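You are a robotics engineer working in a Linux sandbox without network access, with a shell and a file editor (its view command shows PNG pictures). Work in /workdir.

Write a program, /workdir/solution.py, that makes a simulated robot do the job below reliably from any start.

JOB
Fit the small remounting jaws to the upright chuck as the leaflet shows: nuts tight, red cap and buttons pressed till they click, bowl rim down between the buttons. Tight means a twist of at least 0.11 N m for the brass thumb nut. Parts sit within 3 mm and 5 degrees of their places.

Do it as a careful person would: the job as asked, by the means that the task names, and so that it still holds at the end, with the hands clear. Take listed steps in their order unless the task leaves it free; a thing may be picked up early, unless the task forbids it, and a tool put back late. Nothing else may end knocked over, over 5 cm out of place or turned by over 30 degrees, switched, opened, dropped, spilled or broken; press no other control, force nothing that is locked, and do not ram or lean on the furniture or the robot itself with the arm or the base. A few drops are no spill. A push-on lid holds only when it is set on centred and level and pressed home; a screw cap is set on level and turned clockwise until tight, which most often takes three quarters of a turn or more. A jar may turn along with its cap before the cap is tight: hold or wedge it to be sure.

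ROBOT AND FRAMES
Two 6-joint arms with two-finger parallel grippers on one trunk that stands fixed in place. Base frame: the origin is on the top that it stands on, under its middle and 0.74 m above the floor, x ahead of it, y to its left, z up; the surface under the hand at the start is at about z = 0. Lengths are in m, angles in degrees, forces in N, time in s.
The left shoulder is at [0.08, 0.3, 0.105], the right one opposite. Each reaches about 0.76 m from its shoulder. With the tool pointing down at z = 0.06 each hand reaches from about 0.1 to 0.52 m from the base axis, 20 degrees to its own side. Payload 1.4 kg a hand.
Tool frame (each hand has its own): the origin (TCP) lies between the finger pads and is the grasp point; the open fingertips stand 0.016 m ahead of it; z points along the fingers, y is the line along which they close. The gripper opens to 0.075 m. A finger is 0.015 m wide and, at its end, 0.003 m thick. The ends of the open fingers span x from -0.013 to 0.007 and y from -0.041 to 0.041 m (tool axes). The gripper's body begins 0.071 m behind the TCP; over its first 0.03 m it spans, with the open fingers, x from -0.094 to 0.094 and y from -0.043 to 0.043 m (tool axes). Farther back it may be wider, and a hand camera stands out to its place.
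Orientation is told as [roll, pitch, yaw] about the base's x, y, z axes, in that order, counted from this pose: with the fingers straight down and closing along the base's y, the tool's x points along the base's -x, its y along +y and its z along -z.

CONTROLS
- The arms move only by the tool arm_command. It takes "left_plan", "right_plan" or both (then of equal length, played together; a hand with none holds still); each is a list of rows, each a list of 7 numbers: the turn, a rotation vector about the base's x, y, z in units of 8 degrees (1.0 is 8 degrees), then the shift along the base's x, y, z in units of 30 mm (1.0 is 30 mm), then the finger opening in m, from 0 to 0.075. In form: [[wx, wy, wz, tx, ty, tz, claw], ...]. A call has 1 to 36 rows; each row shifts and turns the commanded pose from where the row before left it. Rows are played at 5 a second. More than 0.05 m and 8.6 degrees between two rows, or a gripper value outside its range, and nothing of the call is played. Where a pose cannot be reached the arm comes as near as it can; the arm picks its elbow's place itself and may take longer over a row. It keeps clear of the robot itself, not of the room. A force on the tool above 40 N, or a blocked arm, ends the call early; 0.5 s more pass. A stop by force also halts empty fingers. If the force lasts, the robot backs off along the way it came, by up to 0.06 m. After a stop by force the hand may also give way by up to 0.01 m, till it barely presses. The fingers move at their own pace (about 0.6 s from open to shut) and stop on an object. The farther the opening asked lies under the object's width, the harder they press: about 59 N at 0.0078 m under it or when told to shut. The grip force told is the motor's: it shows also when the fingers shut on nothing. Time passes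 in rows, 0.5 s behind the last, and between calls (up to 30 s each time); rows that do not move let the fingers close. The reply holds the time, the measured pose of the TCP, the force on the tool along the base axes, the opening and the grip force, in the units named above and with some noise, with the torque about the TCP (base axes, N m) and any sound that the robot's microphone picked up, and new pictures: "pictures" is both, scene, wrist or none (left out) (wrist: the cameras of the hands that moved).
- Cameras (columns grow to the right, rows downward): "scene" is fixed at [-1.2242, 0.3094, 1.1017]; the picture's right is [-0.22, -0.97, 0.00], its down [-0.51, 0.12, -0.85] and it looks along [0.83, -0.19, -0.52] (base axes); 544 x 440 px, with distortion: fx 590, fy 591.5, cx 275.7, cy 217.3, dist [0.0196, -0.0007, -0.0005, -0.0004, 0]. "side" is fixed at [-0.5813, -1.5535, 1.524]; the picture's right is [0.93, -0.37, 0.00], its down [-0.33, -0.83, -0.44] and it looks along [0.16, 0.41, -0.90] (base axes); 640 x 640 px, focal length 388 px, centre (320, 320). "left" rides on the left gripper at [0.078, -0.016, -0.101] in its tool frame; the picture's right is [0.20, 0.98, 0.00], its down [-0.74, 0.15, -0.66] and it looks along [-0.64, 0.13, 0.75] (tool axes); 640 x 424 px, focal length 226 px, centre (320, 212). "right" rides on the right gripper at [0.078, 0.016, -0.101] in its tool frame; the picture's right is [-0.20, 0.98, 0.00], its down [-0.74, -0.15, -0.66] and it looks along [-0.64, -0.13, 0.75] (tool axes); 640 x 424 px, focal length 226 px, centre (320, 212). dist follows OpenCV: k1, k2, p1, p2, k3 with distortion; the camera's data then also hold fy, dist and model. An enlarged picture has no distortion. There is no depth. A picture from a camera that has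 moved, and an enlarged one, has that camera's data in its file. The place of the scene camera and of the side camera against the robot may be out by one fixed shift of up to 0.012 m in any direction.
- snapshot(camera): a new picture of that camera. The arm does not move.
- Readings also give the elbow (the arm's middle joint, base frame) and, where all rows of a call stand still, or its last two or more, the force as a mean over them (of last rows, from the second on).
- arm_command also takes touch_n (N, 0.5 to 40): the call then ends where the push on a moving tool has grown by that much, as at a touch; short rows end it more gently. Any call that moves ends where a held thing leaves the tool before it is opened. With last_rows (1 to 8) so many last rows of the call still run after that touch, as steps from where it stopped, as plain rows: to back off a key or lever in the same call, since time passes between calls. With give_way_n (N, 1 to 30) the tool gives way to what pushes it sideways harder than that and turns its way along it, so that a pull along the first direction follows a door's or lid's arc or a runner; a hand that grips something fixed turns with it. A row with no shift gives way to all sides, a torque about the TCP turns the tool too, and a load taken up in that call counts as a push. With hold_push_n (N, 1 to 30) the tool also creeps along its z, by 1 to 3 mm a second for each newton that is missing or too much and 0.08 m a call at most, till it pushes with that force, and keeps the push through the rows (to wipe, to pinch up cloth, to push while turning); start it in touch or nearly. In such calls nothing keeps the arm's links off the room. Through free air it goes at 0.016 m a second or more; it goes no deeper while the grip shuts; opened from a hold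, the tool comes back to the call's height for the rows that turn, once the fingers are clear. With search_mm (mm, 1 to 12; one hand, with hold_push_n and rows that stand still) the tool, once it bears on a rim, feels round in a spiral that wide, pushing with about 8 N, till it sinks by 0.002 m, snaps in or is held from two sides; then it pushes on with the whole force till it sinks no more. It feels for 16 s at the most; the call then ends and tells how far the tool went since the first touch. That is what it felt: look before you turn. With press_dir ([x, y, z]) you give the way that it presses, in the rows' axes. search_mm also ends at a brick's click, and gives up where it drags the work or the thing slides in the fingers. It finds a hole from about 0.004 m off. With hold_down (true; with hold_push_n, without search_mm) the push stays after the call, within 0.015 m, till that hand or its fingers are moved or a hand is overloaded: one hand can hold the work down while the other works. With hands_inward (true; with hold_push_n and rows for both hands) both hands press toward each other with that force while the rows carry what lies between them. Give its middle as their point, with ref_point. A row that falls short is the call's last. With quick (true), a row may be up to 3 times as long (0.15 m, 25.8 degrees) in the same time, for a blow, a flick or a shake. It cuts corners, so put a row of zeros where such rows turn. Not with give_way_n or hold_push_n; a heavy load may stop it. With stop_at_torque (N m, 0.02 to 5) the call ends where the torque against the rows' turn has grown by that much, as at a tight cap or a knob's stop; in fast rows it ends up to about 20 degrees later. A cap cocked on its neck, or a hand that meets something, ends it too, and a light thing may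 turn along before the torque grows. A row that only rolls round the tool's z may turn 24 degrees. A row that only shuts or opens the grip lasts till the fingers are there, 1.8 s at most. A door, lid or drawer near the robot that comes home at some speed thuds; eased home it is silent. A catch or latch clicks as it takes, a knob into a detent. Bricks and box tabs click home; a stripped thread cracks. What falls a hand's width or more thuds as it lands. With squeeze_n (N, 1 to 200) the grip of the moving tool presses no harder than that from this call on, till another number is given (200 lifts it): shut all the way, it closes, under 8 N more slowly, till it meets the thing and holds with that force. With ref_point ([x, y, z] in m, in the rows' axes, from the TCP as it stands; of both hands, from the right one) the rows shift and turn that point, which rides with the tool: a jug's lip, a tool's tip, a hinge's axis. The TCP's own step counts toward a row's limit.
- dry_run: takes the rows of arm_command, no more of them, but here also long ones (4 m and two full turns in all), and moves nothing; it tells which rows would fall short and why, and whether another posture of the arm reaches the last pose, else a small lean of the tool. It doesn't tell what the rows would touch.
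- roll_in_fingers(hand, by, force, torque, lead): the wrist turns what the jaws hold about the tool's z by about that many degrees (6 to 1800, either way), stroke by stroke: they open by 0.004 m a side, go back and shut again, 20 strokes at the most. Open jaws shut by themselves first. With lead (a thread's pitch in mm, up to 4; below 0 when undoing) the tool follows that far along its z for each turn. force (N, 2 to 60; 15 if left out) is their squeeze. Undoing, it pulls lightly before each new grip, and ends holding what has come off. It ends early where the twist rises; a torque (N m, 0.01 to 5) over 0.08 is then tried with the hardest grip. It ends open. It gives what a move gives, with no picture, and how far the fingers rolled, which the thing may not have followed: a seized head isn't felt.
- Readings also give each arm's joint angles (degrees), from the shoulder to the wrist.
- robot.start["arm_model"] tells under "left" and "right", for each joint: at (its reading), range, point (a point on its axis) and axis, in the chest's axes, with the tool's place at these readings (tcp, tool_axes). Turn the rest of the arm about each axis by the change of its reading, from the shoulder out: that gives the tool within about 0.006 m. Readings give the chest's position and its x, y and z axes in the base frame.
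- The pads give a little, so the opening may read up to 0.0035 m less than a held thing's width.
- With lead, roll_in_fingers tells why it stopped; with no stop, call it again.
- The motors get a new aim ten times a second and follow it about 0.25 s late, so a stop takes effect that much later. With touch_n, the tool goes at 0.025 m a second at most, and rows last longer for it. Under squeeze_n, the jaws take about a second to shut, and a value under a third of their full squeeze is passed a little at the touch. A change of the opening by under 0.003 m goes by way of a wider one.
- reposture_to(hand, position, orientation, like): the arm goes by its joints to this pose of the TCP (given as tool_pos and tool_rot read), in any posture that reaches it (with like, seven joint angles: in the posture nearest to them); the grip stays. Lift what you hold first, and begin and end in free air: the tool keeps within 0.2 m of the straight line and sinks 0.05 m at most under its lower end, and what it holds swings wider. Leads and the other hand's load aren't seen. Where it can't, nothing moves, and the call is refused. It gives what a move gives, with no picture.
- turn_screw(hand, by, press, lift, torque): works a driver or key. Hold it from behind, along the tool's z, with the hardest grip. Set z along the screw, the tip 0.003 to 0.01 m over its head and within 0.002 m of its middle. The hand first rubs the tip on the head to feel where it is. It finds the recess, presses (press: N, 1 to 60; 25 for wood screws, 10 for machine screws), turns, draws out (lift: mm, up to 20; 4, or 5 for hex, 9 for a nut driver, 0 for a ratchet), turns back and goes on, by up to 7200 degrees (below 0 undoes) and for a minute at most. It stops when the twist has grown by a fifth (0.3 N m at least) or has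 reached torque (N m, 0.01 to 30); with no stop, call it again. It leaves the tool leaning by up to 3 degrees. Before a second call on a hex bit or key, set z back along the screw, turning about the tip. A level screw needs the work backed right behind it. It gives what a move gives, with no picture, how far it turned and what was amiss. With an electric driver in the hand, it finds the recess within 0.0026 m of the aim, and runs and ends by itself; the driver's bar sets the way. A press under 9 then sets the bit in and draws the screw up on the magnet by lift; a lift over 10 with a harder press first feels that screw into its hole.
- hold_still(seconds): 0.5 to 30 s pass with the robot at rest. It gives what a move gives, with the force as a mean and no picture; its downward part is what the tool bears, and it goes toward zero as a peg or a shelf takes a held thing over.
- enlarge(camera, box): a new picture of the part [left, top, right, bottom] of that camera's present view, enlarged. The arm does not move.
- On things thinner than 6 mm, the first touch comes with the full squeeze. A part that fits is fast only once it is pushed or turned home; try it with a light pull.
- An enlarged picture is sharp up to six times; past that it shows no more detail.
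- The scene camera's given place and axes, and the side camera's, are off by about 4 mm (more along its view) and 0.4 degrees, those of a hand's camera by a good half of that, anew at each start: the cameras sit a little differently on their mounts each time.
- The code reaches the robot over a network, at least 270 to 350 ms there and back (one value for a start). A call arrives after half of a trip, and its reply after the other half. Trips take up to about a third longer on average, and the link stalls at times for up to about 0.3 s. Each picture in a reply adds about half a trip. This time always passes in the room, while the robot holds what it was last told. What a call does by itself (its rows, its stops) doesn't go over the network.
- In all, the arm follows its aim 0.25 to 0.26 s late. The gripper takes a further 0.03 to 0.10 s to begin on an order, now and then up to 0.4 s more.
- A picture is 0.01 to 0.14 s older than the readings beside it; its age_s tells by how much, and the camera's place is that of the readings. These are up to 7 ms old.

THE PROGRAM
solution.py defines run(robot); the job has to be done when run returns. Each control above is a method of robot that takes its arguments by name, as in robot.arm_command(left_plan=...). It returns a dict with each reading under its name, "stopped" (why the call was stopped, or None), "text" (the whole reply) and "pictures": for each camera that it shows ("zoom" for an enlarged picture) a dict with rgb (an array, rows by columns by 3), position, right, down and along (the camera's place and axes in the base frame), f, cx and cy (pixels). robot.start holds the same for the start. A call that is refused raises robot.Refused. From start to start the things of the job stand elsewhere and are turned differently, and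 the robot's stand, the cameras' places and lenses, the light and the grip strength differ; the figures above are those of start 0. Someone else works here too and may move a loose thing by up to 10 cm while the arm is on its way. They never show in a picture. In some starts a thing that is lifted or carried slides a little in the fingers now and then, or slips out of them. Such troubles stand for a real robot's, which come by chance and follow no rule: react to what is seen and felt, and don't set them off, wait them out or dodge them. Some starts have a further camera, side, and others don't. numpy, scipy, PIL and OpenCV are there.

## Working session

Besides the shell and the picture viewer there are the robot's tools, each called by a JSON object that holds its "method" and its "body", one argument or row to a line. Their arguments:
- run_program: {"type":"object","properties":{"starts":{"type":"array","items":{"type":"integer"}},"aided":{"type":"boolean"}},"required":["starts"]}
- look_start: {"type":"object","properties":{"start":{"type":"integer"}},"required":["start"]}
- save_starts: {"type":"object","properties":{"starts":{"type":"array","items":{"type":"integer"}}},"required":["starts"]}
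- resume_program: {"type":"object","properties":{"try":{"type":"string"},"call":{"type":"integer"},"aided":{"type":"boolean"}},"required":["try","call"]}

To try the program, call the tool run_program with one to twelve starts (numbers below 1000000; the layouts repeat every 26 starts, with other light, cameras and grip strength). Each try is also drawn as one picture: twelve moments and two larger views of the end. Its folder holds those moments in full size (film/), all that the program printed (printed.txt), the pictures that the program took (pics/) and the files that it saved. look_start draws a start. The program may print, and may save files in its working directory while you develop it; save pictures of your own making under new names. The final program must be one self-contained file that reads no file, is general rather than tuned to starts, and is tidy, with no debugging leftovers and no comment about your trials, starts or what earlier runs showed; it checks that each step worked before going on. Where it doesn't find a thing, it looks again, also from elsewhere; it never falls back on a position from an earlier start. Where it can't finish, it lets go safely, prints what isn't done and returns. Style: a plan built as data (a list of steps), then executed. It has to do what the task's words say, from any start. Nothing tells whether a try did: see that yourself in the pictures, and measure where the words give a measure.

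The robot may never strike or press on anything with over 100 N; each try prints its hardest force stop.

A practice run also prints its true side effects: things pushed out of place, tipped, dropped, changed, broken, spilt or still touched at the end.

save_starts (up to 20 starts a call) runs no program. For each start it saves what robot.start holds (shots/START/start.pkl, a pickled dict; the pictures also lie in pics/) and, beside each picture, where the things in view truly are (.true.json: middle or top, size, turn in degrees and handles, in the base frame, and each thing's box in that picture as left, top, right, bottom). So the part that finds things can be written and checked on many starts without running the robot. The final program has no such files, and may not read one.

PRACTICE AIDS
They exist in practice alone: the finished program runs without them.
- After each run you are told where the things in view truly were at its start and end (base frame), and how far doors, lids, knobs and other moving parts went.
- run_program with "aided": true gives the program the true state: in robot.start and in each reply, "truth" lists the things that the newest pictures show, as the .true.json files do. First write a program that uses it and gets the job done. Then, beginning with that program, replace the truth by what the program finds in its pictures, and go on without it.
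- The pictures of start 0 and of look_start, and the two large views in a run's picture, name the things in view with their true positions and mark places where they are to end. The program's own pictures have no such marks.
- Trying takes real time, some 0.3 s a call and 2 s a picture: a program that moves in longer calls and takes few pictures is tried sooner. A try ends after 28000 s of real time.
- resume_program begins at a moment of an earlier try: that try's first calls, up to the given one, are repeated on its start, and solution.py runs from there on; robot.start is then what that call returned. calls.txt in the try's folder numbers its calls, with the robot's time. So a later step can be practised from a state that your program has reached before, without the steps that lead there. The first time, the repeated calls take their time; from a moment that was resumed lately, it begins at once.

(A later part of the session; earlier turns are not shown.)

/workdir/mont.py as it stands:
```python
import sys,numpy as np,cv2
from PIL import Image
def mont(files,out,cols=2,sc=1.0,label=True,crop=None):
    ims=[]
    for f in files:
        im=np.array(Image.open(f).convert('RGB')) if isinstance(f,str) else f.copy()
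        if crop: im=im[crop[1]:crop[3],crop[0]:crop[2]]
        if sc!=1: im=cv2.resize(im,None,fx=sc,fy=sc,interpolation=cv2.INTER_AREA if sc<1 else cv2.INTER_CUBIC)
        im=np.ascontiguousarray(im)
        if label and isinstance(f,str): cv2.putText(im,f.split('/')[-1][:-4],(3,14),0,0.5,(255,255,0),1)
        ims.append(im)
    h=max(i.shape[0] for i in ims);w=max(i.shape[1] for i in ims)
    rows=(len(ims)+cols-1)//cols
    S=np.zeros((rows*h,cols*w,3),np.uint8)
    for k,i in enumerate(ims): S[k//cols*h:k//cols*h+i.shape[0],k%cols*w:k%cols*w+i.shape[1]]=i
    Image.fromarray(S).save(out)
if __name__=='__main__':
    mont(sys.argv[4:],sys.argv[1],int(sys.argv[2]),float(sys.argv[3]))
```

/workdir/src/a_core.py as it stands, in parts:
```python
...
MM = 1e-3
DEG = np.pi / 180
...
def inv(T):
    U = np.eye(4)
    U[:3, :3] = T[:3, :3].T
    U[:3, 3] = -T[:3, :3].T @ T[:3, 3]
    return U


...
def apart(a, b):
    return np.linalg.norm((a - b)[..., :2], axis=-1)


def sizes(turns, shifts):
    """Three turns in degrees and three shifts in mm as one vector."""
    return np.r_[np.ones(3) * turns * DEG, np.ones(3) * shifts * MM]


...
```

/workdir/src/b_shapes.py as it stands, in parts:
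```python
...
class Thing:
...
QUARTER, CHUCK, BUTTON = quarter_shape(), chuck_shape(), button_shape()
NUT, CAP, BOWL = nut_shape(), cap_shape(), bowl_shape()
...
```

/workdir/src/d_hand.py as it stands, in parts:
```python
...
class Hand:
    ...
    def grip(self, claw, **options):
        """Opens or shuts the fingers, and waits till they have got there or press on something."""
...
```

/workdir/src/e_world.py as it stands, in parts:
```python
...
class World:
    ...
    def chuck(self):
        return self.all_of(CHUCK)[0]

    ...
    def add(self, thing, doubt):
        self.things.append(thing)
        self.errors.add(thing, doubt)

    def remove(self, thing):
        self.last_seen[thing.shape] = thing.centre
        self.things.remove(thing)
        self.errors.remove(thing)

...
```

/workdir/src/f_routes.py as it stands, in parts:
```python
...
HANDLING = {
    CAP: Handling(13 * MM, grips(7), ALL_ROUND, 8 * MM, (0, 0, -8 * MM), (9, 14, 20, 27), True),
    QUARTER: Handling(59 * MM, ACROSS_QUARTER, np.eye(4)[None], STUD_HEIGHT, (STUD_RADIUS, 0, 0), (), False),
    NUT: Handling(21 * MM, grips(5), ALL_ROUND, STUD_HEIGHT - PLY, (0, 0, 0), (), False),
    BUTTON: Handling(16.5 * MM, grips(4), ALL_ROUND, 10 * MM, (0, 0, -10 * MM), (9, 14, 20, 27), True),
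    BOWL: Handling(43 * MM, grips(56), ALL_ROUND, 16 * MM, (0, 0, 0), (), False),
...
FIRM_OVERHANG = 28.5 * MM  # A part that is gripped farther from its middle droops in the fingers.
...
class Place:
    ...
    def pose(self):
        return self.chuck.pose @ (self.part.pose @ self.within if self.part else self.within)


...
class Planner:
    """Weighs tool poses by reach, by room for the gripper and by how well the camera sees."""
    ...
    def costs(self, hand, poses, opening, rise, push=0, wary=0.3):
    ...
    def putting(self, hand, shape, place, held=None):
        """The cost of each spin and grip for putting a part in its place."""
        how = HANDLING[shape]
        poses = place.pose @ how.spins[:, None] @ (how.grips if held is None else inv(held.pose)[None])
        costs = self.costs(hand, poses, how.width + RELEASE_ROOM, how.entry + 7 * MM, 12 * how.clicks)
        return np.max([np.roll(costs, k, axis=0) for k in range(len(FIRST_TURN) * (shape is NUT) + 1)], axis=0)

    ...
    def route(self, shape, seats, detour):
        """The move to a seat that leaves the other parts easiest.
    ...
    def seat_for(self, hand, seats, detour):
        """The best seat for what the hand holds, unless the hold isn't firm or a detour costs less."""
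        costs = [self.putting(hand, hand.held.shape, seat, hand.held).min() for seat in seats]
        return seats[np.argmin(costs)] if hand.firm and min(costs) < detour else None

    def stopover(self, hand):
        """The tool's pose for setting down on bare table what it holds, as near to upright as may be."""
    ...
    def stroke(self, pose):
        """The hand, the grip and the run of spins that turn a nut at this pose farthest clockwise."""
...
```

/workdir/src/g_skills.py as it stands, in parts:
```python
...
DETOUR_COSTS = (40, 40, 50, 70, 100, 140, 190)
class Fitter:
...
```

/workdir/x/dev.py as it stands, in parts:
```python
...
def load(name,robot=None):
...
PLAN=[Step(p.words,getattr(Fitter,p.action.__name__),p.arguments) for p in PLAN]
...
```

```bash
cd /workdir && cat x/dev.py; echo ------; cat x/e8.py; echo -----; cat x/e7.py; echo -----; cat t13.py; echo ----; cat ed.py; cat sm.py; ls runs | tail -20; ls x
```

```text
# ======== development wrapper (never part of the final program)
import re as _re, pickle as _pk, time as _tm, sys as _sys, os as _os, functools as _ft
from PIL import Image as _Im
np.set_printoptions(precision=2,suppress=True,linewidth=200)
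U=np.r_[[DEG]*3,[MM]*3]
class D: t=0;calls=0;robot=None;fit=None;n=0;t0=_tm.time();fitter=None;f=open('log.txt','w');reply=None;verbose=True;pics=0
def L(*a):
    print('%6.1f #%d'%(D.t,D.calls),*a,file=D.f,flush=True)
class Rob:
    def __init__(s,r): s.r=r;s.start=r.start;s.Refused=r.Refused
    def __getattr__(s,n):
        f=getattr(s.r,n)
        def g(**k):
            D.calls+=1;r=f(**k);D.t=r.get('t',D.t);D.pics+=len(r.get('pictures',{}))
            if 't' in r: D.reply=r
            ex=[l for l in r['text'].split('\n') if l.strip() and not _re.match(r'(t|chest \w+|(left|right)_(tool_pos|tool_rot|force|moment|opening|finger_force|joint angles|elbow|mean force)):|.* joints allow|head pan|stops so far',l)]
            if ex and n not in('enlarge','snapshot') and not (n=='dry_run' and 'would fall' not in r['text']): L('   <<',ex)
            return r
        return g
_SH={id(v):k for k,v in list(globals().items()) if isinstance(v,Shape)}
def dump(name,obj):
    def enc(o,seen):
        if id(o) in seen: return ('ref',id(o))
        if isinstance(o,Shape): return ('shape',_SH[id(o)])
        if isinstance(o,Rob): return ('robot',)
        if isinstance(o,type): return ('raw',Exception)
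        if isinstance(o,list): return ('list',[enc(v,seen) for v in o])
        if isinstance(o,tuple): return ('tuple',[enc(v,seen) for v in o])
        if isinstance(o,dict): return ('dict',[(enc(k,seen),enc(v,seen)) for k,v in o.items()])
        if type(o).__name__ in globals() and hasattr(o,'__dict__'):
            seen[id(o)]=o;d=dict(o.__dict__)
            if isinstance(o,Picture): d['rgb']=d['rgb'].astype(np.float16)
            return ('obj',type(o).__name__,id(o),[(k,enc(v,seen)) for k,v in d.items()])
        return ('raw',o)
    _pk.dump(enc(obj,{}),open(name,'wb'))
def load(name,robot=None):
    import __main__
    if not hasattr(__main__,'Refused'): __main__.Refused=Exception
    seen={}
    def dec(e):
        k=e[0]
        if k=='ref': return seen[e[1]]
        if k=='shape': return globals()[e[1]]
        if k=='robot': return robot
        if k=='list': return [dec(v) for v in e[1]]
        if k=='tuple': return tuple(dec(v) for v in e[1])
        if k=='dict': return {dec(a):dec(b) for a,b in e[1]}
        if k=='obj':
            o=seen[e[2]]=object.__new__(globals()[e[1]])
            for a,v in e[3]: o.__dict__[a]=dec(v)
            if e[1]=='Picture': o.rgb=o.rgb.astype(np.float32)
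            return o
        return e[1]
    return dec(_pk.load(open(name,'rb')))
def shot(h,tag):
    w=D.fitter.world
    if not h.pictures: return
    ims=[]
    for p in (h.pictures[0],h.pictures[-1]):
        im=np.clip(p.rgb,0,255).astype(np.uint8).copy()
        th=[t for t in w.everything() if norm(t.centre-h.tool[:3,3])<.25]+h.body()[3:]
        if th:
            e,_=visible_edges(h.camera,th,h.body()[:3])
            for u in p.project(h.camera,e.points):
                if p.inside(u): im[int(round(u[1])):int(round(u[1]))+1+(p.f>300),int(round(u[0])):int(round(u[0]))+1+(p.f>300)]=(255,0,255)
        ims.append(cv2.resize(im,(640,424)) if im.shape[:2]!=(424,640) else im)
    _Im.fromarray(np.hstack(ims)).save('m%04d_%s.jpg'%(D.calls,tag),quality=90)
_fit0=fit
def fit(*a,**k):
    D.fit=f=_fit0(*a,**k);return f
def F(): return 'q%.2f n%d'%(D.fit.quality,D.fit.count),D.fit.change/U
def hook(cls,name):
    def deco(f):
        old=getattr(cls,name)
        setattr(cls,name,lambda *a,**k:f(old,*a,**k))
    return deco
@hook(World,'look')
def _(old,w,h,t,*a,**k):
    r=old(w,h,t,*a,**k)
    if len(a)<3 and (t.shape not in SMALL or k.get('least')!=.65): L('  look',h.name[0],t.shape.name,r,*F())
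    elif len(a)==3 and r: L('  found',t.shape.name,(t.centre/MM).round(),*F())
    return r
@hook(World,'measure')
def _(old,w,h,p,*a,**k):
    r=old(w,h,p,*a,**k);L('  measure',p.shape.name,r,*F())
    return r
@hook(Hand,'check_hold')
def _(old,h):
    try: old(h)
    finally: L('  hold',h.firm,*F(),'op',h.opening)
@hook(Hand,'press')
def _(old,h,q,f,**k):
    r=old(h,q,f,**k);L('  press',f,'F',r.get(h.name+'_mean force'),'off',gap(D.place.pose,h.tool@h.held.pose)[[0,1,3,4,5]]/U[[0,1,3,4,5]] if h.held else h.tool[:3,3]/MM);return r
@hook(Hand,'follow')
def _(old,h,poses,f,**k):
    r=old(h,poses,f,**k)
    if f: L('  follow',len(poses),f,'off',gap(poses[-1],h.tool)[2:]/U[2:],'M',r[h.name+'_moment'][2],'op',h.opening,'sq',h.squeeze)
    return r
@hook(Fitter,'tighten')
def _(old,s,n):
    h,st=Planner(s.world).stroke(s.world.chuck.pose@level(*n.pose[:2,3],PLY));L('TIGHTEN',h.name,len(st)*7.5,'tilt %.0f'%(np.arctan2(-st[0,2,0],-st[0,2,2])/DEG));old(s,n)
@hook(Fitter,'confirm')
def _(old,s,h,p):
    r=old(s,h,p);L('  confirm',p.shape.name,r,(p.pose[:3,3]/MM).round(1),'lean %.1f'%(lean(p.pose)/DEG));shot(h,'put' if r else 'putfail')
    if not r: dump('confirm%04d.pkl'%D.calls,s)
    return r
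@hook(Fitter,'take_aim')
def _(old,s,h,pl):
    D.place=pl
    try: old(s,h,pl)
    except Trouble: shot(h,'aimfail');dump('aim%04d.pkl'%D.calls,s);raise
    how=HANDLING[h.held.shape];P=h.tool@h.held.pose
    L('  aim tip',(carry(P,how.lead)-carry(pl.pose,how.lead))/MM,'lean %.1f'%(lean(P)/DEG))
@hook(Fitter,'line_up')
def _(old,s,h,*a):
    r=old(s,h,*a);shot(h,'lined');
    if 0: dump('lined%04d.pkl'%D.calls,s)
    return r
@hook(Fitter,'pick')
def _(old,s,h,t,g):
    T=t.pose@g;L('PICK',h.name,t.shape.name,(t.centre/MM).round(),'tilt %.0f'%(np.arctan2(-T[2,0],-T[2,2])/DEG),'q',(h.angles_at(T)/DEG).round(),'real %.0f'%(_tm.time()-D.t0))
    try: old(s,h,t,g)
    except Trouble: shot(h,'pickfail');dump('pick%04d.pkl'%D.calls,s);raise
    L('  held',gap(inv(g),h.held.pose)/U,'op',h.opening)
@hook(Fitter,'put')
def _(old,s,h,pl):
    L('PUT',h.name,(pl.pose[:3,3]/MM).round());D.place=pl;r=old(s,h,pl);L('  put ->',h.clicked);return r
@hook(Fitter,'recover')
def _(old,s):
    L('TROUBLE',_sys.exc_info()[1]);dump('trouble%04d.pkl'%D.calls,s);return old(s)
@hook(Fitter,'fit_parts')
def _(old,s,shape,seats):
    L('STEP',shape.name);dump('step_%s_%d.pkl'%(shape.name,D.calls),s);return old(s,shape,seats)
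@hook(Fitter,'tighten_nuts')
def _(old,s):
    L('STEP tighten');dump('step_tighten_%d.pkl'%D.calls,s);return old(s)
PLAN=[Step(p.words,getattr(Fitter,p.action.__name__),p.arguments) for p in PLAN]
@hook(Fitter,'__init__')
def _(old,s,r):
    old(s,r);D.fitter=s
_run=run
def run(robot):
    try: _run(Rob(robot))
    except Exception:
        import traceback;L(traceback.format_exc());print('CRASH',_sys.exc_info()[1])
    finally: L('END real %.0f s, pictures %d'%(_tm.time()-D.t0,D.pics))
@hook(Fitter,'approach')
def _(old,s,h,pose):
    D.goal=pose
    try: return old(s,h,pose)
    finally: D.goal=None
D.goal=None
@hook(Hand,'steer')
def _(old,h,path,**k):
    try: return old(h,path,**k)
    finally:
        if D.goal is not None: L('  steer miss',gap(D.goal,h.tool)/U,'dq',(h.q-path[-1])/DEG,'lead',(joint_angles(h.foot,h.aim)-h.q)/DEG,'F',D.reply.get(h.name+'_force'))
def resume(robot,fn):
    R=Rob(robot);f=D.fitter=load('/workdir/runs/'+fn,R);f.refusal=robot.Refused;D.t=robot.start['t']
    for h in f.world.hands: h.both=f.world.hands
    return f
@hook(Hand,'settle')
def _(old,h,aims,**k):
    q=joint_angles(h.foot,aims[-1])
    try: old(h,aims,**k)
    finally:
        if abs(q-h.q).max()>1.5*DEG: L('  SETTLE off',(h.q-q)/DEG,'F',h.force);shot(h,'settle')
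------
def run(robot):
    try:
        f=resume(robot,'034_start21/step_quarter_12.pkl')
        for h in f.world.hands: h.firm=True
        PLAN[2].action(f,*PLAN[2].arguments)
    except Exception:
        import traceback;L(traceback.format_exc()[-600:])
    L('END real %.0f s, pictures %d'%(_tm.time()-D.t0,D.pics))
-----
def run(robot):
    R=Rob(robot);f=Fitter(R);w=f.world
    rng=np.random.default_rng(int(abs(robot.start['right_tool_pos'][2])*1e5))
    try:
        f.find_all()
        def drop(shape,seats):
            hand,thing,grip,place=Planner(w).route(shape,seats)
            f.pick(hand,thing,grip)
            how=HANDLING[shape];spin=how.spins[Planner(w).putting(hand,shape,place,hand.held).argmin()]
            aims=f.way(hand,f.lifted(hand,raised(place.pose@spin@inv(hand.held.pose),how.entry+18*MM),0))
            k=int(rng.integers(1,len(aims)));rows=hand.rows(aims[:k+4])
            for r in rows[k:]: r[6]=how.width+.008
            hand.claw=how.width+.008;hand.held=None;hand.aim=aims[:k+4][-1]
            r=hand.take_in(R.arm_command(**{hand.name+'_plan':rows[:36]}))
            if r['stopped']: hand.halted(r)
            L('DROP',shape.name,k,len(aims),(aims[max(k-1,0)][:3,3]/MM).round())
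            hand.claw=WIDE_OPEN
        PLAN[2].action(f,*PLAN[2].arguments)
        for shape,n,seats in ((CAP,1,on_chuck([shift(z=-BORE_DEPTH)])),(NUT,4,on_chuck(STUDS)),(BUTTON,8,on_quarters(OUTERMOST_HOLES))):
            for i in range(n):
                try: drop(shape,seats(w))
                except Trouble as t: L('TROUBLE',t);f.recover()
        dump('dropped_%d.pkl'%D.calls,f)
        views=f.lookouts()+[Planner(w).view(p,s*DEG) for p in (w.chuck.centre,w.all_of(BOARD)[0].centre,(w.chuck.centre+w.all_of(BOARD)[0].centre)/2) for s in (-60,60)]
        for hand,pose in views:
            if hand is None: continue
            f.clear_for(hand);aims=f.way(hand,pose);hand.play(aims+aims[-1:]*2,pictures='wrist');w.take_bearings(hand)
            dump('view%04d_%s.pkl'%(D.calls,hand.name),f);shot(hand,'view')
        for hand in w.hands: f.park(hand)
    except Exception:
        import traceback;L(traceback.format_exc());print('CRASH')
-----
from devv import *
exec(open('x/dev.py').read().split('_fit0=fit')[0].replace("open('log.txt','w')","sys.stdout"))
exec(open('t2.py').read().split('def seats')[1].split('for s in map')[0].join(['def seats','']))
import devv
for s in sys.argv[1:]:
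    f=load(glob.glob(f'runs/{s}/step_cap*.pkl')[0]);w=f.world
    t0=time.time();print(s,w.chuck.pose[:2,3].round(2),end=' ')
    for shape in (CAP,QUARTER,NUT,BUTTON,BOWL):
        S=seats(w,shape);print(' '+shape.name[:3],end=':')
        while S:
            P=Planner(w)
            try: r=P.route(shape,S)
            except Trouble as t: print('FAIL',len(S),end=' ');break
            held=Thing(shape,inv(r.grip));T=r.thing.pose@r.grip
            tilt=np.arctan2(-T[2,0],-T[2,2])/DEG
            c1=P.costs(r.hand,T[None],min(HANDLING[shape].width+.016,.075),.012)[0];c2=P.putting(r.hand,shape,r.place,held).min()
            print('%s%d%s(%d,%d)'%(r.hand.name[0].upper(),round(tilt),'o%d'%(r.grip[1,3]/MM) if shape is QUARTER else '',c1,c2),end='')
            w.holes+=[(shape,Place(inv(b.pose)@r.thing.pose,b)) for b in w.all_of(BOARD) if HANDLING[shape].clicks and w.on(b,r.thing)]
            w.remove(r.thing)
            if r.place in S: S.remove(r.place);w.fitted.append(Thing(shape,r.place.within))
            else: w.add(Thing(shape,r.place.pose),sizes(1,1));print('*',end='')
            if shape is NUT and r.place.thing: h,st=P.stroke(r.place.pose);print('[%s%d/%d]'%(h.name[0],round(np.arctan2(-st[0,2,0],-st[0,2,2])/DEG),len(st)*7.5),end='')
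            print(end=' ')
    print('%.0fs'%(time.time()-t0))
----
def sub(fn,a,b):
    fn=fn if '/' in fn else __import__('glob').glob('/workdir/src/%s_*.py'%fn)[0]
    s=open(fn).read();assert s.count(a)==1,(fn,a,s.count(a));open(fn,'w').write(s.replace(a,b))
def between(fn,a,b,new):
    fn=fn if '/' in fn else __import__('glob').glob('/workdir/src/%s_*.py'%fn)[0]
    s=open(fn).read();assert s.count(a)==1,(fn,a,s.count(a));i=s.index(a);j=s.index(b,i) if b else len(s);open(fn,'w').write(s[:i]+new+s[j:])
import sys,re
# summary of puts: per put, the last aim before each first press and the height reached
for fn in sys.argv[1:]:
    out=[];shape=None;n=0
    for l in open(fn+'/log.txt'):
        if 'PICK' in l: shape=l.split()[4]
        if ' PUT ' in l: out.append('\n %s %s %s:'%(l.split()[1],shape[:3],l.split()[3][0]));n=0
        if 'aim tip' in l: aim=re.findall(r'-?\d+\.?\d*',l.split('tip')[1]);n+=1
        m=re.search(r'press (\S+) F \[(.*?)\] off \[(.*?)\]',l)
        if m:
            o=[float(v) for v in m[3].split()]
            if m[1]=='3': out.append(' [%dx %s,%s l%s]'%(n,aim[0],aim[1],aim[3]));n=0
            out.append(' %s:%.1f'%(m[1],o[4]))
        if 'heard' in l: out.append(' '+l.split('heard: ')[1].strip("']\n"))
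        if 'TROUBLE' in l and 'tight' not in l and 'get to its' not in l and "isn't down" not in l: out.append(' !'+l.split('TROUBLE')[1].strip()[:60])
    print(fn,''.join(out))
032_start16
033_start22
034_start12
034_start20
034_start21
034_start3
035_start21
036_start21
037_start100
037_start101
037_start102
037_start103
037_start104
037_start105
037_start106
037_start107
037_start108
037_start109
037_start110
037_start111
dev.py
e1.py
e2.py
e3.py
e4.py
e5.py
e6.py
e7.py
e8.py
survey.py
```

```bash
cd /workdir && cat devv.py; cat t17.py | head -40; ls runs/037_start106 | head -80 | tr '\n' ' '; ls runs/034_start21 | tr '\n' ' ' | cut -c1-1500
```

```text
import glob as _g
for _f in sorted(_g.glob('/workdir/src/[a-h]_*.py')): exec(compile(open(_f).read(),_f,'exec'))
import pickle,glob,json,time,sys
from mont import mont
np.set_printoptions(precision=2,suppress=True,linewidth=200)
U=np.r_[[DEG]*3,[MM]*3]
def draw(pic,camera,things,others=(),col=(255,0,0),im=None):
    im=np.clip(pic.rgb,0,255).astype(np.uint8).copy() if im is None else im
    if not things: return im
    e,_=visible_edges(camera,things,others)
    for u in pic.project(camera,e.points):
        if pic.inside(u): cv2.circle(im,(int(round(u[0])),int(round(u[1]))),1 if pic.f>300 else 0,col,-1)
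    return im
def truth(s):
    T={}
    for f in glob.glob(f'/workdir/shots/{s}/pics/*.true.json'):
        for t in json.load(open(f))['things']: T[(t['name'],tuple(t['centre']))]=t
    return list(T.values())
class Fake:
    def __init__(s,start): s.start=start
class Refused(Exception): pass
import __main__; __main__.Refused=Refused
from devv import *
exec(open('x/dev.py').read().split('_fit0=fit')[0].replace("open('log.txt','w')","sys.stdout"))
f=load('runs/037_start106/trouble0177.pkl');w=f.world;h=w.hands[0]
print('q',h.q/DEG,'tool',h.tool[:3,3],[T[:3,3] for T in joint_frames(h.foot,h.q)[1:5]])
P=Planner(w);im=np.dstack([w.table.values*120,(P.unknown.values>0)*100,P.unknown.values*0]).astype(np.uint8)
im=cv2.resize(im,None,fx=4,fy=4,interpolation=0)
def px(p): return tuple((w.table.index(np.array(p))[::-1]*4+2).tolist())
for s in sorted(SPOTS,key=lambda s:apart(s,w.chuck.centre)):
    hh,pose=P.view(s,0)
    if hh is None: continue
    q=hh.rough_angles(pose);fr=[T[:3,3] for T in joint_frames(hh.foot,q)]+[pose[:3,3]]
    if hh is h: print(s[:2],(q/DEG).round(),'elbow',fr[2],'wrist',fr[3])
    for a,b in zip(fr,fr[1:]): cv2.line(im,px(a),px(b),(255,255,255) if hh is h else (0,0,255))
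    cv2.circle(im,px(s),3,(255,255,0))
fr=[T[:3,3] for T in joint_frames(h.foot,h.q)]+[h.tool[:3,3]]
for a,b in zip(fr,fr[1:]): cv2.line(im,px(a),px(b),(255,0,255),2)
from PIL import Image
Image.fromarray(im[::-1,::-1]).save('v/a.png')
calls.txt film film.png log.txt m0028_lined.jpg m0036_put.jpg m0057_lined.jpg m0063_put.jpg m0083_lined.jpg m0089_put.jpg m0108_lined.jpg m0114_put.jpg m0136_lined.jpg m0142_put.jpg pics printed.txt solution.py step_cap_12.pkl step_nut_142.pkl step_quarter_36.pkl trouble0151.pkl trouble0177.pkl trouble0201.pkl trouble0225.pkl trouble0249.pkl trouble0273.pkl trouble0297.pkl trouble0321.pkl trouble0345.pkl trouble0369.pkl trouble0393.pkl trouble0417.pkl trouble0441.pkl trouble0465.pkl trouble0489.pkl trouble0513.pkl trouble0537.pkl trouble0561.pkl trouble0585.pkl trouble0609.pkl trouble0633.pkl trouble0657.pkl trouble0681.pkl trouble0705.pkl trouble0729.pkl trouble0753.pkl trouble0777.pkl trouble0801.pkl trouble0825.pkl trouble0849.pkl calls.txt dropped_605.pkl film film.png log.txt m0024_lined.jpg m0030_put.jpg m0050_lined.jpg m0056_put.jpg m0080_lined.jpg m0094_lined.jpg m0124_lined.jpg m0138_lined.jpg m0152_lined.jpg m0162_lined.jpg m0170_lined.jpg m0184_lined.jpg m0198_lined.jpg m0212_lined.jpg m0227_lined.jpg m0237_lined.jpg m0245_lined.jpg m0259_lined.jpg m0273_lined.jpg m0287_lined.jpg m0295_lined.jpg m0309_lined.jpg m0324_lined.jpg m0336_lined.jpg m0350_lined.jpg m0360_lined.jpg m0366_lined.jpg m0380_lined.jpg m0386_lined.jpg m0400_lined.jpg m0419_lined.jpg m0433_lined.jpg m0445_lined.jpg m0459_lined.jpg m0466_put.jpg m0482_lined.jpg m0488_put.jpg m0606_view.jpg m0607_view.jpg m0608_view.jpg m0609_view.jpg m0611_view.jpg m0612_view.jpg m0613_view.jpg m0614_view.jpg m0615_view.jpg m0616_view.jpg m0618_view.jpg m0619_view.jpg m0621_view.jpg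 m0622_view.jpg pics printed.txt solution.py step_quarter_12.pkl trouble0095.pkl trouble0109.pkl trouble0216.pkl trouble0313.pkl trouble0404.pkl view0606_left.pkl view0607_left.pkl view0608_left.pkl view0609_left.pkl view0611_right.pkl view0612_right.pkl view0613_right.pkl view0614_right.pkl view0615_right.pkl view0616_right.pkl view0618_left.pkl view0619_left.pkl view0621_right.pkl view0622_right.pkl 
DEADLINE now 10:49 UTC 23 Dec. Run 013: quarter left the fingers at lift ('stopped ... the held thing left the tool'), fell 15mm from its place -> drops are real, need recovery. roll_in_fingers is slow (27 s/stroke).
Chuck typ. (0.35,-0.15) or (0.35,-0.05). tints vs table green (logR/G, logB/G, logG): quarter(.33,-.03,.4) board(.48,-.22,-.1) bowl(.52,-.37,.08) plate(.03,.33,-.5) dark(.21,.19,-.85) cap(1.3,.05,-.7) nut(.47,-.84,.15)
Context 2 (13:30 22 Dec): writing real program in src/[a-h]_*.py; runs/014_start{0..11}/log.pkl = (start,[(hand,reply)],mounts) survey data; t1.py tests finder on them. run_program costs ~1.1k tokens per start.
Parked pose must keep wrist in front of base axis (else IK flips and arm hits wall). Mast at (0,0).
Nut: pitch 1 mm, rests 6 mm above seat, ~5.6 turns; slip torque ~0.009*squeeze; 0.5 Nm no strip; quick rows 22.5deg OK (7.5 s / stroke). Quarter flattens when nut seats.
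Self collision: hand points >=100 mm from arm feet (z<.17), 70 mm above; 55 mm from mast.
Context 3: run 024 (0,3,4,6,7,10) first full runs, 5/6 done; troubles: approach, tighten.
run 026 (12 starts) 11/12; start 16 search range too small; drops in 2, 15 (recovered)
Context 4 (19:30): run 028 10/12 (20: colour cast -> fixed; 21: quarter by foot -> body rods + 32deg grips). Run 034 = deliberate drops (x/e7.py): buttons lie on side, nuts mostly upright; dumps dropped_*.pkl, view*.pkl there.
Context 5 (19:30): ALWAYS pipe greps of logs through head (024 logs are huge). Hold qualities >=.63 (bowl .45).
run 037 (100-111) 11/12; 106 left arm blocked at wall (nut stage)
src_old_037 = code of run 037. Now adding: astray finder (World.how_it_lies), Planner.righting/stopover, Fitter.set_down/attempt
```

```bash
cd /workdir && cat > t13.py <<'EOF'
from devv import *
exec(open('x/dev.py').read().split('_fit0=fit')[0].replace("open('log.txt','w')","sys.stdout"))
for s in sys.argv[1:]:
    f=load(glob.glob(f'runs/{s}/step_cap*.pkl')[0]);w=f.world
    for h in w.hands: h.firm=True;h.both=w.hands
    t0=time.time();print(s,w.chuck.pose[:2,3].round(2),end=' ')
    for step in PLAN:
        if step.action is not Fitter.fit_parts: continue
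        shape,S=step.arguments;S=S(w);print(' '+shape.name[:3],end=':');n=0
        while S:
            P=Planner(w)
            try: r=P.route(shape,S,DETOUR_COSTS[n])
            except Trouble as t: print('FAIL',len(S),end=' ');break
            held=Thing(shape,inv(r.grip));T=r.thing.pose@r.grip
            tilt=np.arctan2(-T[2,0],-T[2,2])/DEG
            c1=P.costs(r.hand,T[None],min(HANDLING[shape].width+.016,.075),.012)[0]
            w.remove(r.thing);r.hand.held=held;r.hand.firm=apart(r.grip[:3,3],shape.middle)<=FIRM_OVERHANG
            place=r.place or Planner(w).seat_for(r.hand,S,DETOUR_COSTS[n])
            c2=P.putting(r.hand,shape,place,held).min() if place else -1
            print('%s%d%s(%d,%d)'%(r.hand.name[0].upper(),round(tilt),'o%d'%(r.grip[1,3]/MM) if shape is QUARTER else '',c1,c2),end='')
            if place: S.remove(place);w.fitted.append(Thing(shape,inv(w.chuck.pose)@place.pose));n=0
            else:
                T=Planner(w).stopover(r.hand)@held.pose;w.add(Thing(shape,T),sizes(1,1));print('*',(T[:3,3]/MM).round(),end='');n+=1
            r.hand.held=None;r.hand.firm=True
            if shape is NUT and place: h,st=P.stroke(place.pose);print('[%s%d/%d]'%(h.name[0],round(np.arctan2(-st[0,2,0],-st[0,2,2])/DEG),len(st)*7.5),end='')
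            print(end=' ')
    print('%.0fs'%(time.time()-t0))
EOF
ls runs/*/step_cap*.pkl | wc -l; ls -d runs/*/step_cap*.pkl | sed 's/runs\///; s/\/.*//' | tr '\n' ' '; timeout 500 python3 t13.py 037_start100 037_start106 2>&1 | cut -c1-900
```

```text
44
023_start0 023_start4 023_start6 023_start7 024_start0 024_start10 024_start3 024_start4 024_start6 024_start7 026_start1 026_start11 026_start12 026_start13 026_start14 026_start15 026_start17 026_start2 026_start5 026_start8 026_start9 028_start16 028_start18 028_start19 028_start21 028_start22 028_start23 028_start24 028_start25 028_start28 028_start39 028_start41 037_start100 037_start101 037_start102 037_start103 037_start104 037_start105 037_start106 037_start107 037_start108 037_start109 037_start110 037_start111 037_start100 [ 0.34 -0.06]  cap:R12(0,0)  qua:R5o-2(0,0) L12o2(0,0) R12o-26(1,0) R5o2(0,0)  nut:R20(0,1)[r5/232] L12(0,0)[r5/232] L12(0,0)[r5/232] L20(0,2)[r5/240]  but:R20(0,0) R20(0,0) L5(0,0) L20(0,0) L5(0,0) L12(0,0) L20(0,2) L12(0,0)  bow:L20(0,1) 7s
037_start106 [ 0.31 -0.15]  cap:R5(0,0)  qua:R5o-2(3,0) R5o-2(0,0) R5o2(0,0) R5o2(0,0)  nut:R5(0,0)[r5/232] R5(0,0)[r5/240] R5(0,0)[r5/240] R5(0,0)[r5/232]  but:R5(0,0) R5(0,0) R5(0,0) R5(0,0) R5(0,0) R12(0,0) R12(0,0) L12(0,0)  bow:L34(3,3) 7s
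```

```bash
cd /workdir && (timeout 560 python3 t13.py 026_start1 026_start11 026_start12 026_start13 026_start14 026_start15 026_start17 026_start2 026_start5 026_start8 026_start9 024_start0 024_start10 024_start3 > /tmp/a.txt 2>&1 &) ; timeout 560 python3 t13.py 028_start16 028_start18 028_start19 028_start21 028_start22 028_start23 028_start24 028_start25 024_start4 024_start6 024_start7 > /tmp/b.txt 2>&1; sleep 20; cat /tmp/a.txt /tmp/b.txt | cut -c1-500
```

```text
028_start16 [0.34 0.24]  cap:L5(0,0)  qua:L27o19(33,2) L5o2(0,0) L5o-2(1,0) L5o25(0,0)  nut:L5(0,0)[l5/232] L5(0,0)[l5/232] L5(0,0)[l5/240] L5(0,0)[l5/240]  but:L5(0,0) L5(0,0) L5(0,0) L5(0,0) L5(0,0) L5(0,0) L5(0,0) L5(0,0)  bow:L41(6,5) 6s
028_start18 [0.35 0.04]  cap:L5(0,0)  qua:R12o-2(0,0) L5o2(6,0) R20o-26(1,0) L5o-2(0,0)  nut:L12(0,0)[l12/187] L12(0,0)[r5/232] L5(0,0)[l5/232] L5(0,0)[l5/232]  but:L12(0,0) L20(0,0) L12(0,0) L5(0,0) L5(0,0) L20(0,0) L5(0,0) L5(0,0)  bow:L27(1,1) 6s
028_start19 [ 0.35 -0.17]  cap:R5(0,0)  qua:R5o-21(0,0) R5o-2(1,0) R5o2(1,0) R5o-2(1,0)  nut:R5(0,0)[r5/240] R12(0,0)[r5/232] R20(0,1)[r5/240] R27(2,2)[r5/232]  but:R12(0,0) R20(0,0) R12(0,0) R20(0,0) R20(2,0) L20(1,1) R27(1,1) L20(0,0)  bow:L41(5,5) 6s
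028_start21 [ 0.3 -0.1]  cap:R5(0,0)  qua:R5o2(0,0) R20o-3(2,1) R5o2(1,0) R-5o22(10,2)  nut:R5(0,0)[r5/232] R5(0,0)[r5/240] R12(0,0)[r5/232] R20(0,1)[r5/232]  but:R5(0,0) R5(0,0) R12(0,0) R12(0,0) L12(0,0) R12(0,0) L12(0,0) L12(0,0)  bow:L27(1,1) 7s
028_start22 [ 0.34 -0.06]  cap:R12(0,0)  qua:L12o2(0,0) R5o-2(0,0) R12o-26(1,0) R5o2(0,0)  nut:R20(0,1)[r5/232] L12(0,0)[r5/232] L12(0,0)[r5/232] L20(0,2)[r5/232]  but:R20(0,0) R20(0,0) L5(0,0) L20(0,0) L5(0,0) L20(0,2) L12(0,0) L12(0,0)  bow:L20(0,1) 7s
028_start23 [0.34 0.04]  cap:L5(0,0)  qua:L5o2(0,0) L5o-2(0,0) R5o-2(1,0) L20o26(0,0)  nut:L5(0,0)[l5/232] L12(0,0)[l5/232] L12(0,0)[r5/232] L5(0,0)[l5/232]  but:L12(0,0) L12(0,0) L5(0,0) L12(0,0) L5(0,0) L5(0,0) L5(0,0) L12(0,0)  bow:L20(0,0) 7s
028_start24 [ 0.35 -0.16]  cap:R12(0,0)  qua:R12o2(0,0) R5o2(1,0) R5o-2(0,0) R27o-4(2,2)  nut:R5(0,0)[r5/240] R12(0,0)[r5/232] R12(0,0)[r5/232] R20(0,1)[r5/232]  but:R12(0,0) R20(0,0) R12(1,0) R20(1,0) R20(0,0) L20(0,2) L20(0,0) L20(0,0)  bow:L41(5,5) 7s
028_start25 [ 0.34 -0.1 ]  cap:R5(0,0)  qua:R20o-3(1,1) R5o-2(1,0) L12o2(0,0) R5o2(0,0)  nut:R12(0,0)[r5/232] R20(0,1)[r5/232] L20(0,1)[r5/240] L20(0,1)[r5/240]  but:R12(0,0) R12(0,0) R20(1,0) R20(0,0) L12(0,0) L12(0,0) L12(0,0) L20(0,1)  bow:L27(1,2) 7s
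024_start4 [ 0.36 -0.15]  cap:R5(0,0)  qua:R12o20(0,0) L27o4(2,2) R5o21(0,1) R20o-26(1,5)  nut:R5(0,0)[r5/240] R5(0,0)[r5/232] R12(0,0)[r5/240] R20(2,1)[r5/232]  but:R5(0,0) R5(0,0) R12(0,0) R5(0,0) R12(0,0) R12(0,0) L20(0,0) L20(0,0)  bow:L41(5,5) 7s
024_start6 [ 0.34 -0.06]  cap:R5(0,0)  qua:L12o2(0,0) R12o-2(1,0) R5o21(1,0) R5o-21(0,0)  nut:R12(0,0)[r5/232] R20(1,1)[r5/232] L12(0,0)[r5/232] L12(0,1)[r5/240]  but:R12(0,0) R20(0,0) R12(0,0) L12(0,0) R20(0,0) L12(0,0) L12(0,0) L12(0,0)  bow:L27(1,1) 7s
024_start7 [ 0.33 -0.07]  cap:L12(0,0)  qua:R12o-2(0,0) L12o2(0,0) R12o-2(0,0) R5o2(1,0)  nut:R20(0,1)[r5/232] R27(2,2)[r5/232] L12(0,0)[r5/240] L12(0,0)[r5/232]  but:R27(1,1) R20(1,0) L27(1,1) L12(0,0) L5(0,0) L5(0,0) L20(0,0) L12(0,0)  bow:L27(2,1) 6s
```

```bash
sleep 30; cat /tmp/a.txt | cut -c1-500
```

```text
026_start1 [ 0.34 -0.17]  cap:R5(0,0)  qua:R5o-2(0,0) R5o2(1,0) R27o-27(5,2) R5o2(1,0)  nut:R5(0,0)[r5/240] R5(0,0)[r5/232] R12(0,0)[r5/232] R20(0,1)[r5/232]  but:R5(0,0) R12(0,0) R12(0,0) R12(0,0) R12(0,0) R20(0,0) L20(0,0) L20(0,0)  bow:L41(5,5) 7s
026_start11 [ 0.34 -0.06]  cap:L12(0,0)  qua:R5o2(1,0) L12o2(0,0) R12o-2(0,0) R5o21(8,0)  nut:R20(0,1)[r5/240] R27(2,2)[r5/232] L12(0,0)[r5/232] L20(0,1)[r5/232]  but:R27(1,1) L12(0,0) L27(1,1) L20(0,1) L27(1,4) L12(0,0) L12(0,0) L12(0,0)  bow:L27(2,1) 6s
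026_start12 [ 0.34 -0.06]  cap:R5(0,0)  qua:R12o-2(0,0) R5o-21(1,0) L12o2(1,0) R5o-2(1,0)  nut:R5(0,0)[r5/232] R12(0,0)[r12/210] L12(0,0)[r5/232] L12(0,0)[r5/232]  but:R12(0,0) R5(0,0) L12(0,0) R12(0,0) L12(0,0) R20(0,0) L5(0,0) L5(0,0)  bow:L27(1,1) 7s
026_start13 [ 0.24 -0.06]  cap:R5(0,0)  qua:R-5o-22(1,2) R12o-2(0,0) R-5o1(2,0) L5o2(0,0)  nut:R12(0,0)[r5/240] R20(0,1)[r5/232] L12(0,0)[r5/232] L12(9,0)[r5/240]  but:R12(0,0) L12(0,0) L5(0,0) L20(0,0) L12(0,0) L20(0,0) L5(0,0) L5(0,0)  bow:L20(0,0) 7s
026_start14 [ 0.36 -0.06]  cap:R5(0,0)  qua:R5o21(3,0) R20o-3(0,1) L12o-2(0,0) L12o2(0,1)  nut:R5(0,0)[r5/240] R5(0,0)[r5/232] R12(0,0)[r12/180] R20(0,1)[r12/172]  but:L20(0,0) R5(0,0) R5(0,0) R5(0,0) R5(0,0) L12(0,0) R12(0,0) R20(0,0)  bow:L27(1,1) 7s
026_start15 [ 0.35 -0.16]  cap:R5(0,0)  qua:R5o-2(0,0) R12o-26(1,0) R5o2(0,0) R5o21(0,1)  nut:R5(0,0)[r5/232] R12(0,0)[r5/240] R12(0,0)[r5/232] R20(1,1)[r5/232]  but:R5(0,0) R12(0,0) R12(0,0) R20(0,0) R20(0,0) L27(1,1) L20(0,0) L20(0,0)  bow:L41(5,5) 7s
026_start17 [ 0.36 -0.16]  cap:R5(0,0)  qua:R5o-2(0,0) R5o21(0,1) R12o-26(2,0) R5o2(7,0)  nut:R5(0,0)[r5/240] R5(0,0)[r5/240] R5(0,0)[r5/232] R12(0,0)[r5/232]  but:R5(0,0) R5(0,0) R5(0,0) R5(0,0) R12(0,0) R12(0,0) L20(0,0) R12(1,0)  bow:L41(5,5) 7s
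026_start2 [ 0.31 -0.15]  cap:R5(0,0)  qua:R5o-2(0,0) R5o-2(0,0) R5o2(0,0) R5o2(0,0)  nut:R5(0,0)[r5/232] R5(0,0)[r5/232] R5(0,0)[r5/240] R5(0,0)[r5/240]  but:R5(0,0) R5(0,0) R5(0,0) R5(0,0) R5(0,0) R12(0,0) R12(0,0) L12(0,0)  bow:L34(3,3) 7s
026_start5 [ 0.35 -0.16]  cap:R5(0,0)  qua:R5o-2(0,0) R12o-26(0,0) R5o2(0,0) R5o2(0,0)  nut:R5(0,0)[r5/232] R12(0,0)[r5/240] R20(1,1)[r5/232] L27(1,4)[r5/232]  but:R20(0,0) R12(0,0) R20(1,0) R20(0,0) L20(0,2) R27(1,1) L20(0,0) L20(0,0)  bow:L41(5,5) 6s
026_start8 [ 0.35 -0.16]  cap:R5(0,0)  qua:R5o2(0,0) R5o2(0,0) R5o-25(1,0) R-5o1(0,2)  nut:R12(0,0)[r5/240] R12(0,0)[r5/232] R20(1,1)[r5/240] R27(3,2)[r5/232]  but:R12(0,0) R20(0,0) R20(0,0) R27(1,1) R27(1,1) L20(0,1) L27(1,1) L20(0,0)  bow:L41(5,5) 6s
026_start9 [ 0.35 -0.16]  cap:R5(0,0)  qua:R5o-2(1,0) R5o2(1,0) R12o-2(0,0) R5o2(0,0)  nut:R5(0,0)[r5/240] R12(0,0)[r5/232] R20(0,1)[r5/240] R27(1,2)[r5/232]  but:R12(0,0) R20(0,0) R20(0,0) R20(1,0) R27(1,1) L20(0,0) L20(0,0) L20(0,2)  bow:L41(5,5) 6s
024_start0 [ 0.35 -0.15]  cap:R5(0,0)  qua:R20o-3(0,1) L27o-4(2,1) L27o4(2,2) R5o-2(0,0)  nut:R5(0,0)[r5/240] R12(0,0)[r5/232] R20(0,1)[r5/232] R27(2,2)[r5/232]  but:R12(0,0) R20(0,0) R20(0,0) R20(2,0) R27(1,1) L20(0,1) L20(0,0) L20(0,0)  bow:L41(5,5) 7s
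024_start10 [ 0.33 -0.06]  cap:R12(0,0)  qua:R5o-2(1,0) R5o2(0,0) L12o-20(0,0) R5o21(0,0)  nut:R20(1,1)[r5/232] L12(0,0)[r5/232] L27(2,2)[r5/232] L12(0,0)[r5/232]  but:R20(0,0) L5(0,0) R20(0,0) L12(0,0) L5(0,0) L20(0,0) L20(0,2) L12(0,0)  bow:L20(0,1) 7s
024_start3 [ 0.29 -0.11]  cap:R12(0,0)  qua:R5o-2(1,0) R12o-2(1,0) L12o2(3,0) R-5o-22(1,0)  nut:R12(0,0)[r5/232] R20(0,1)[r5/240] L20(0,1)[r5/232] L20(1,1)[r5/232]  but:R12(1,0) R20(1,0) R20(1,0) L12(0,0) L12(0,0) L12(0,0) L20(0,0) L20(0,1)  bow:L27(1,1) 7s
```

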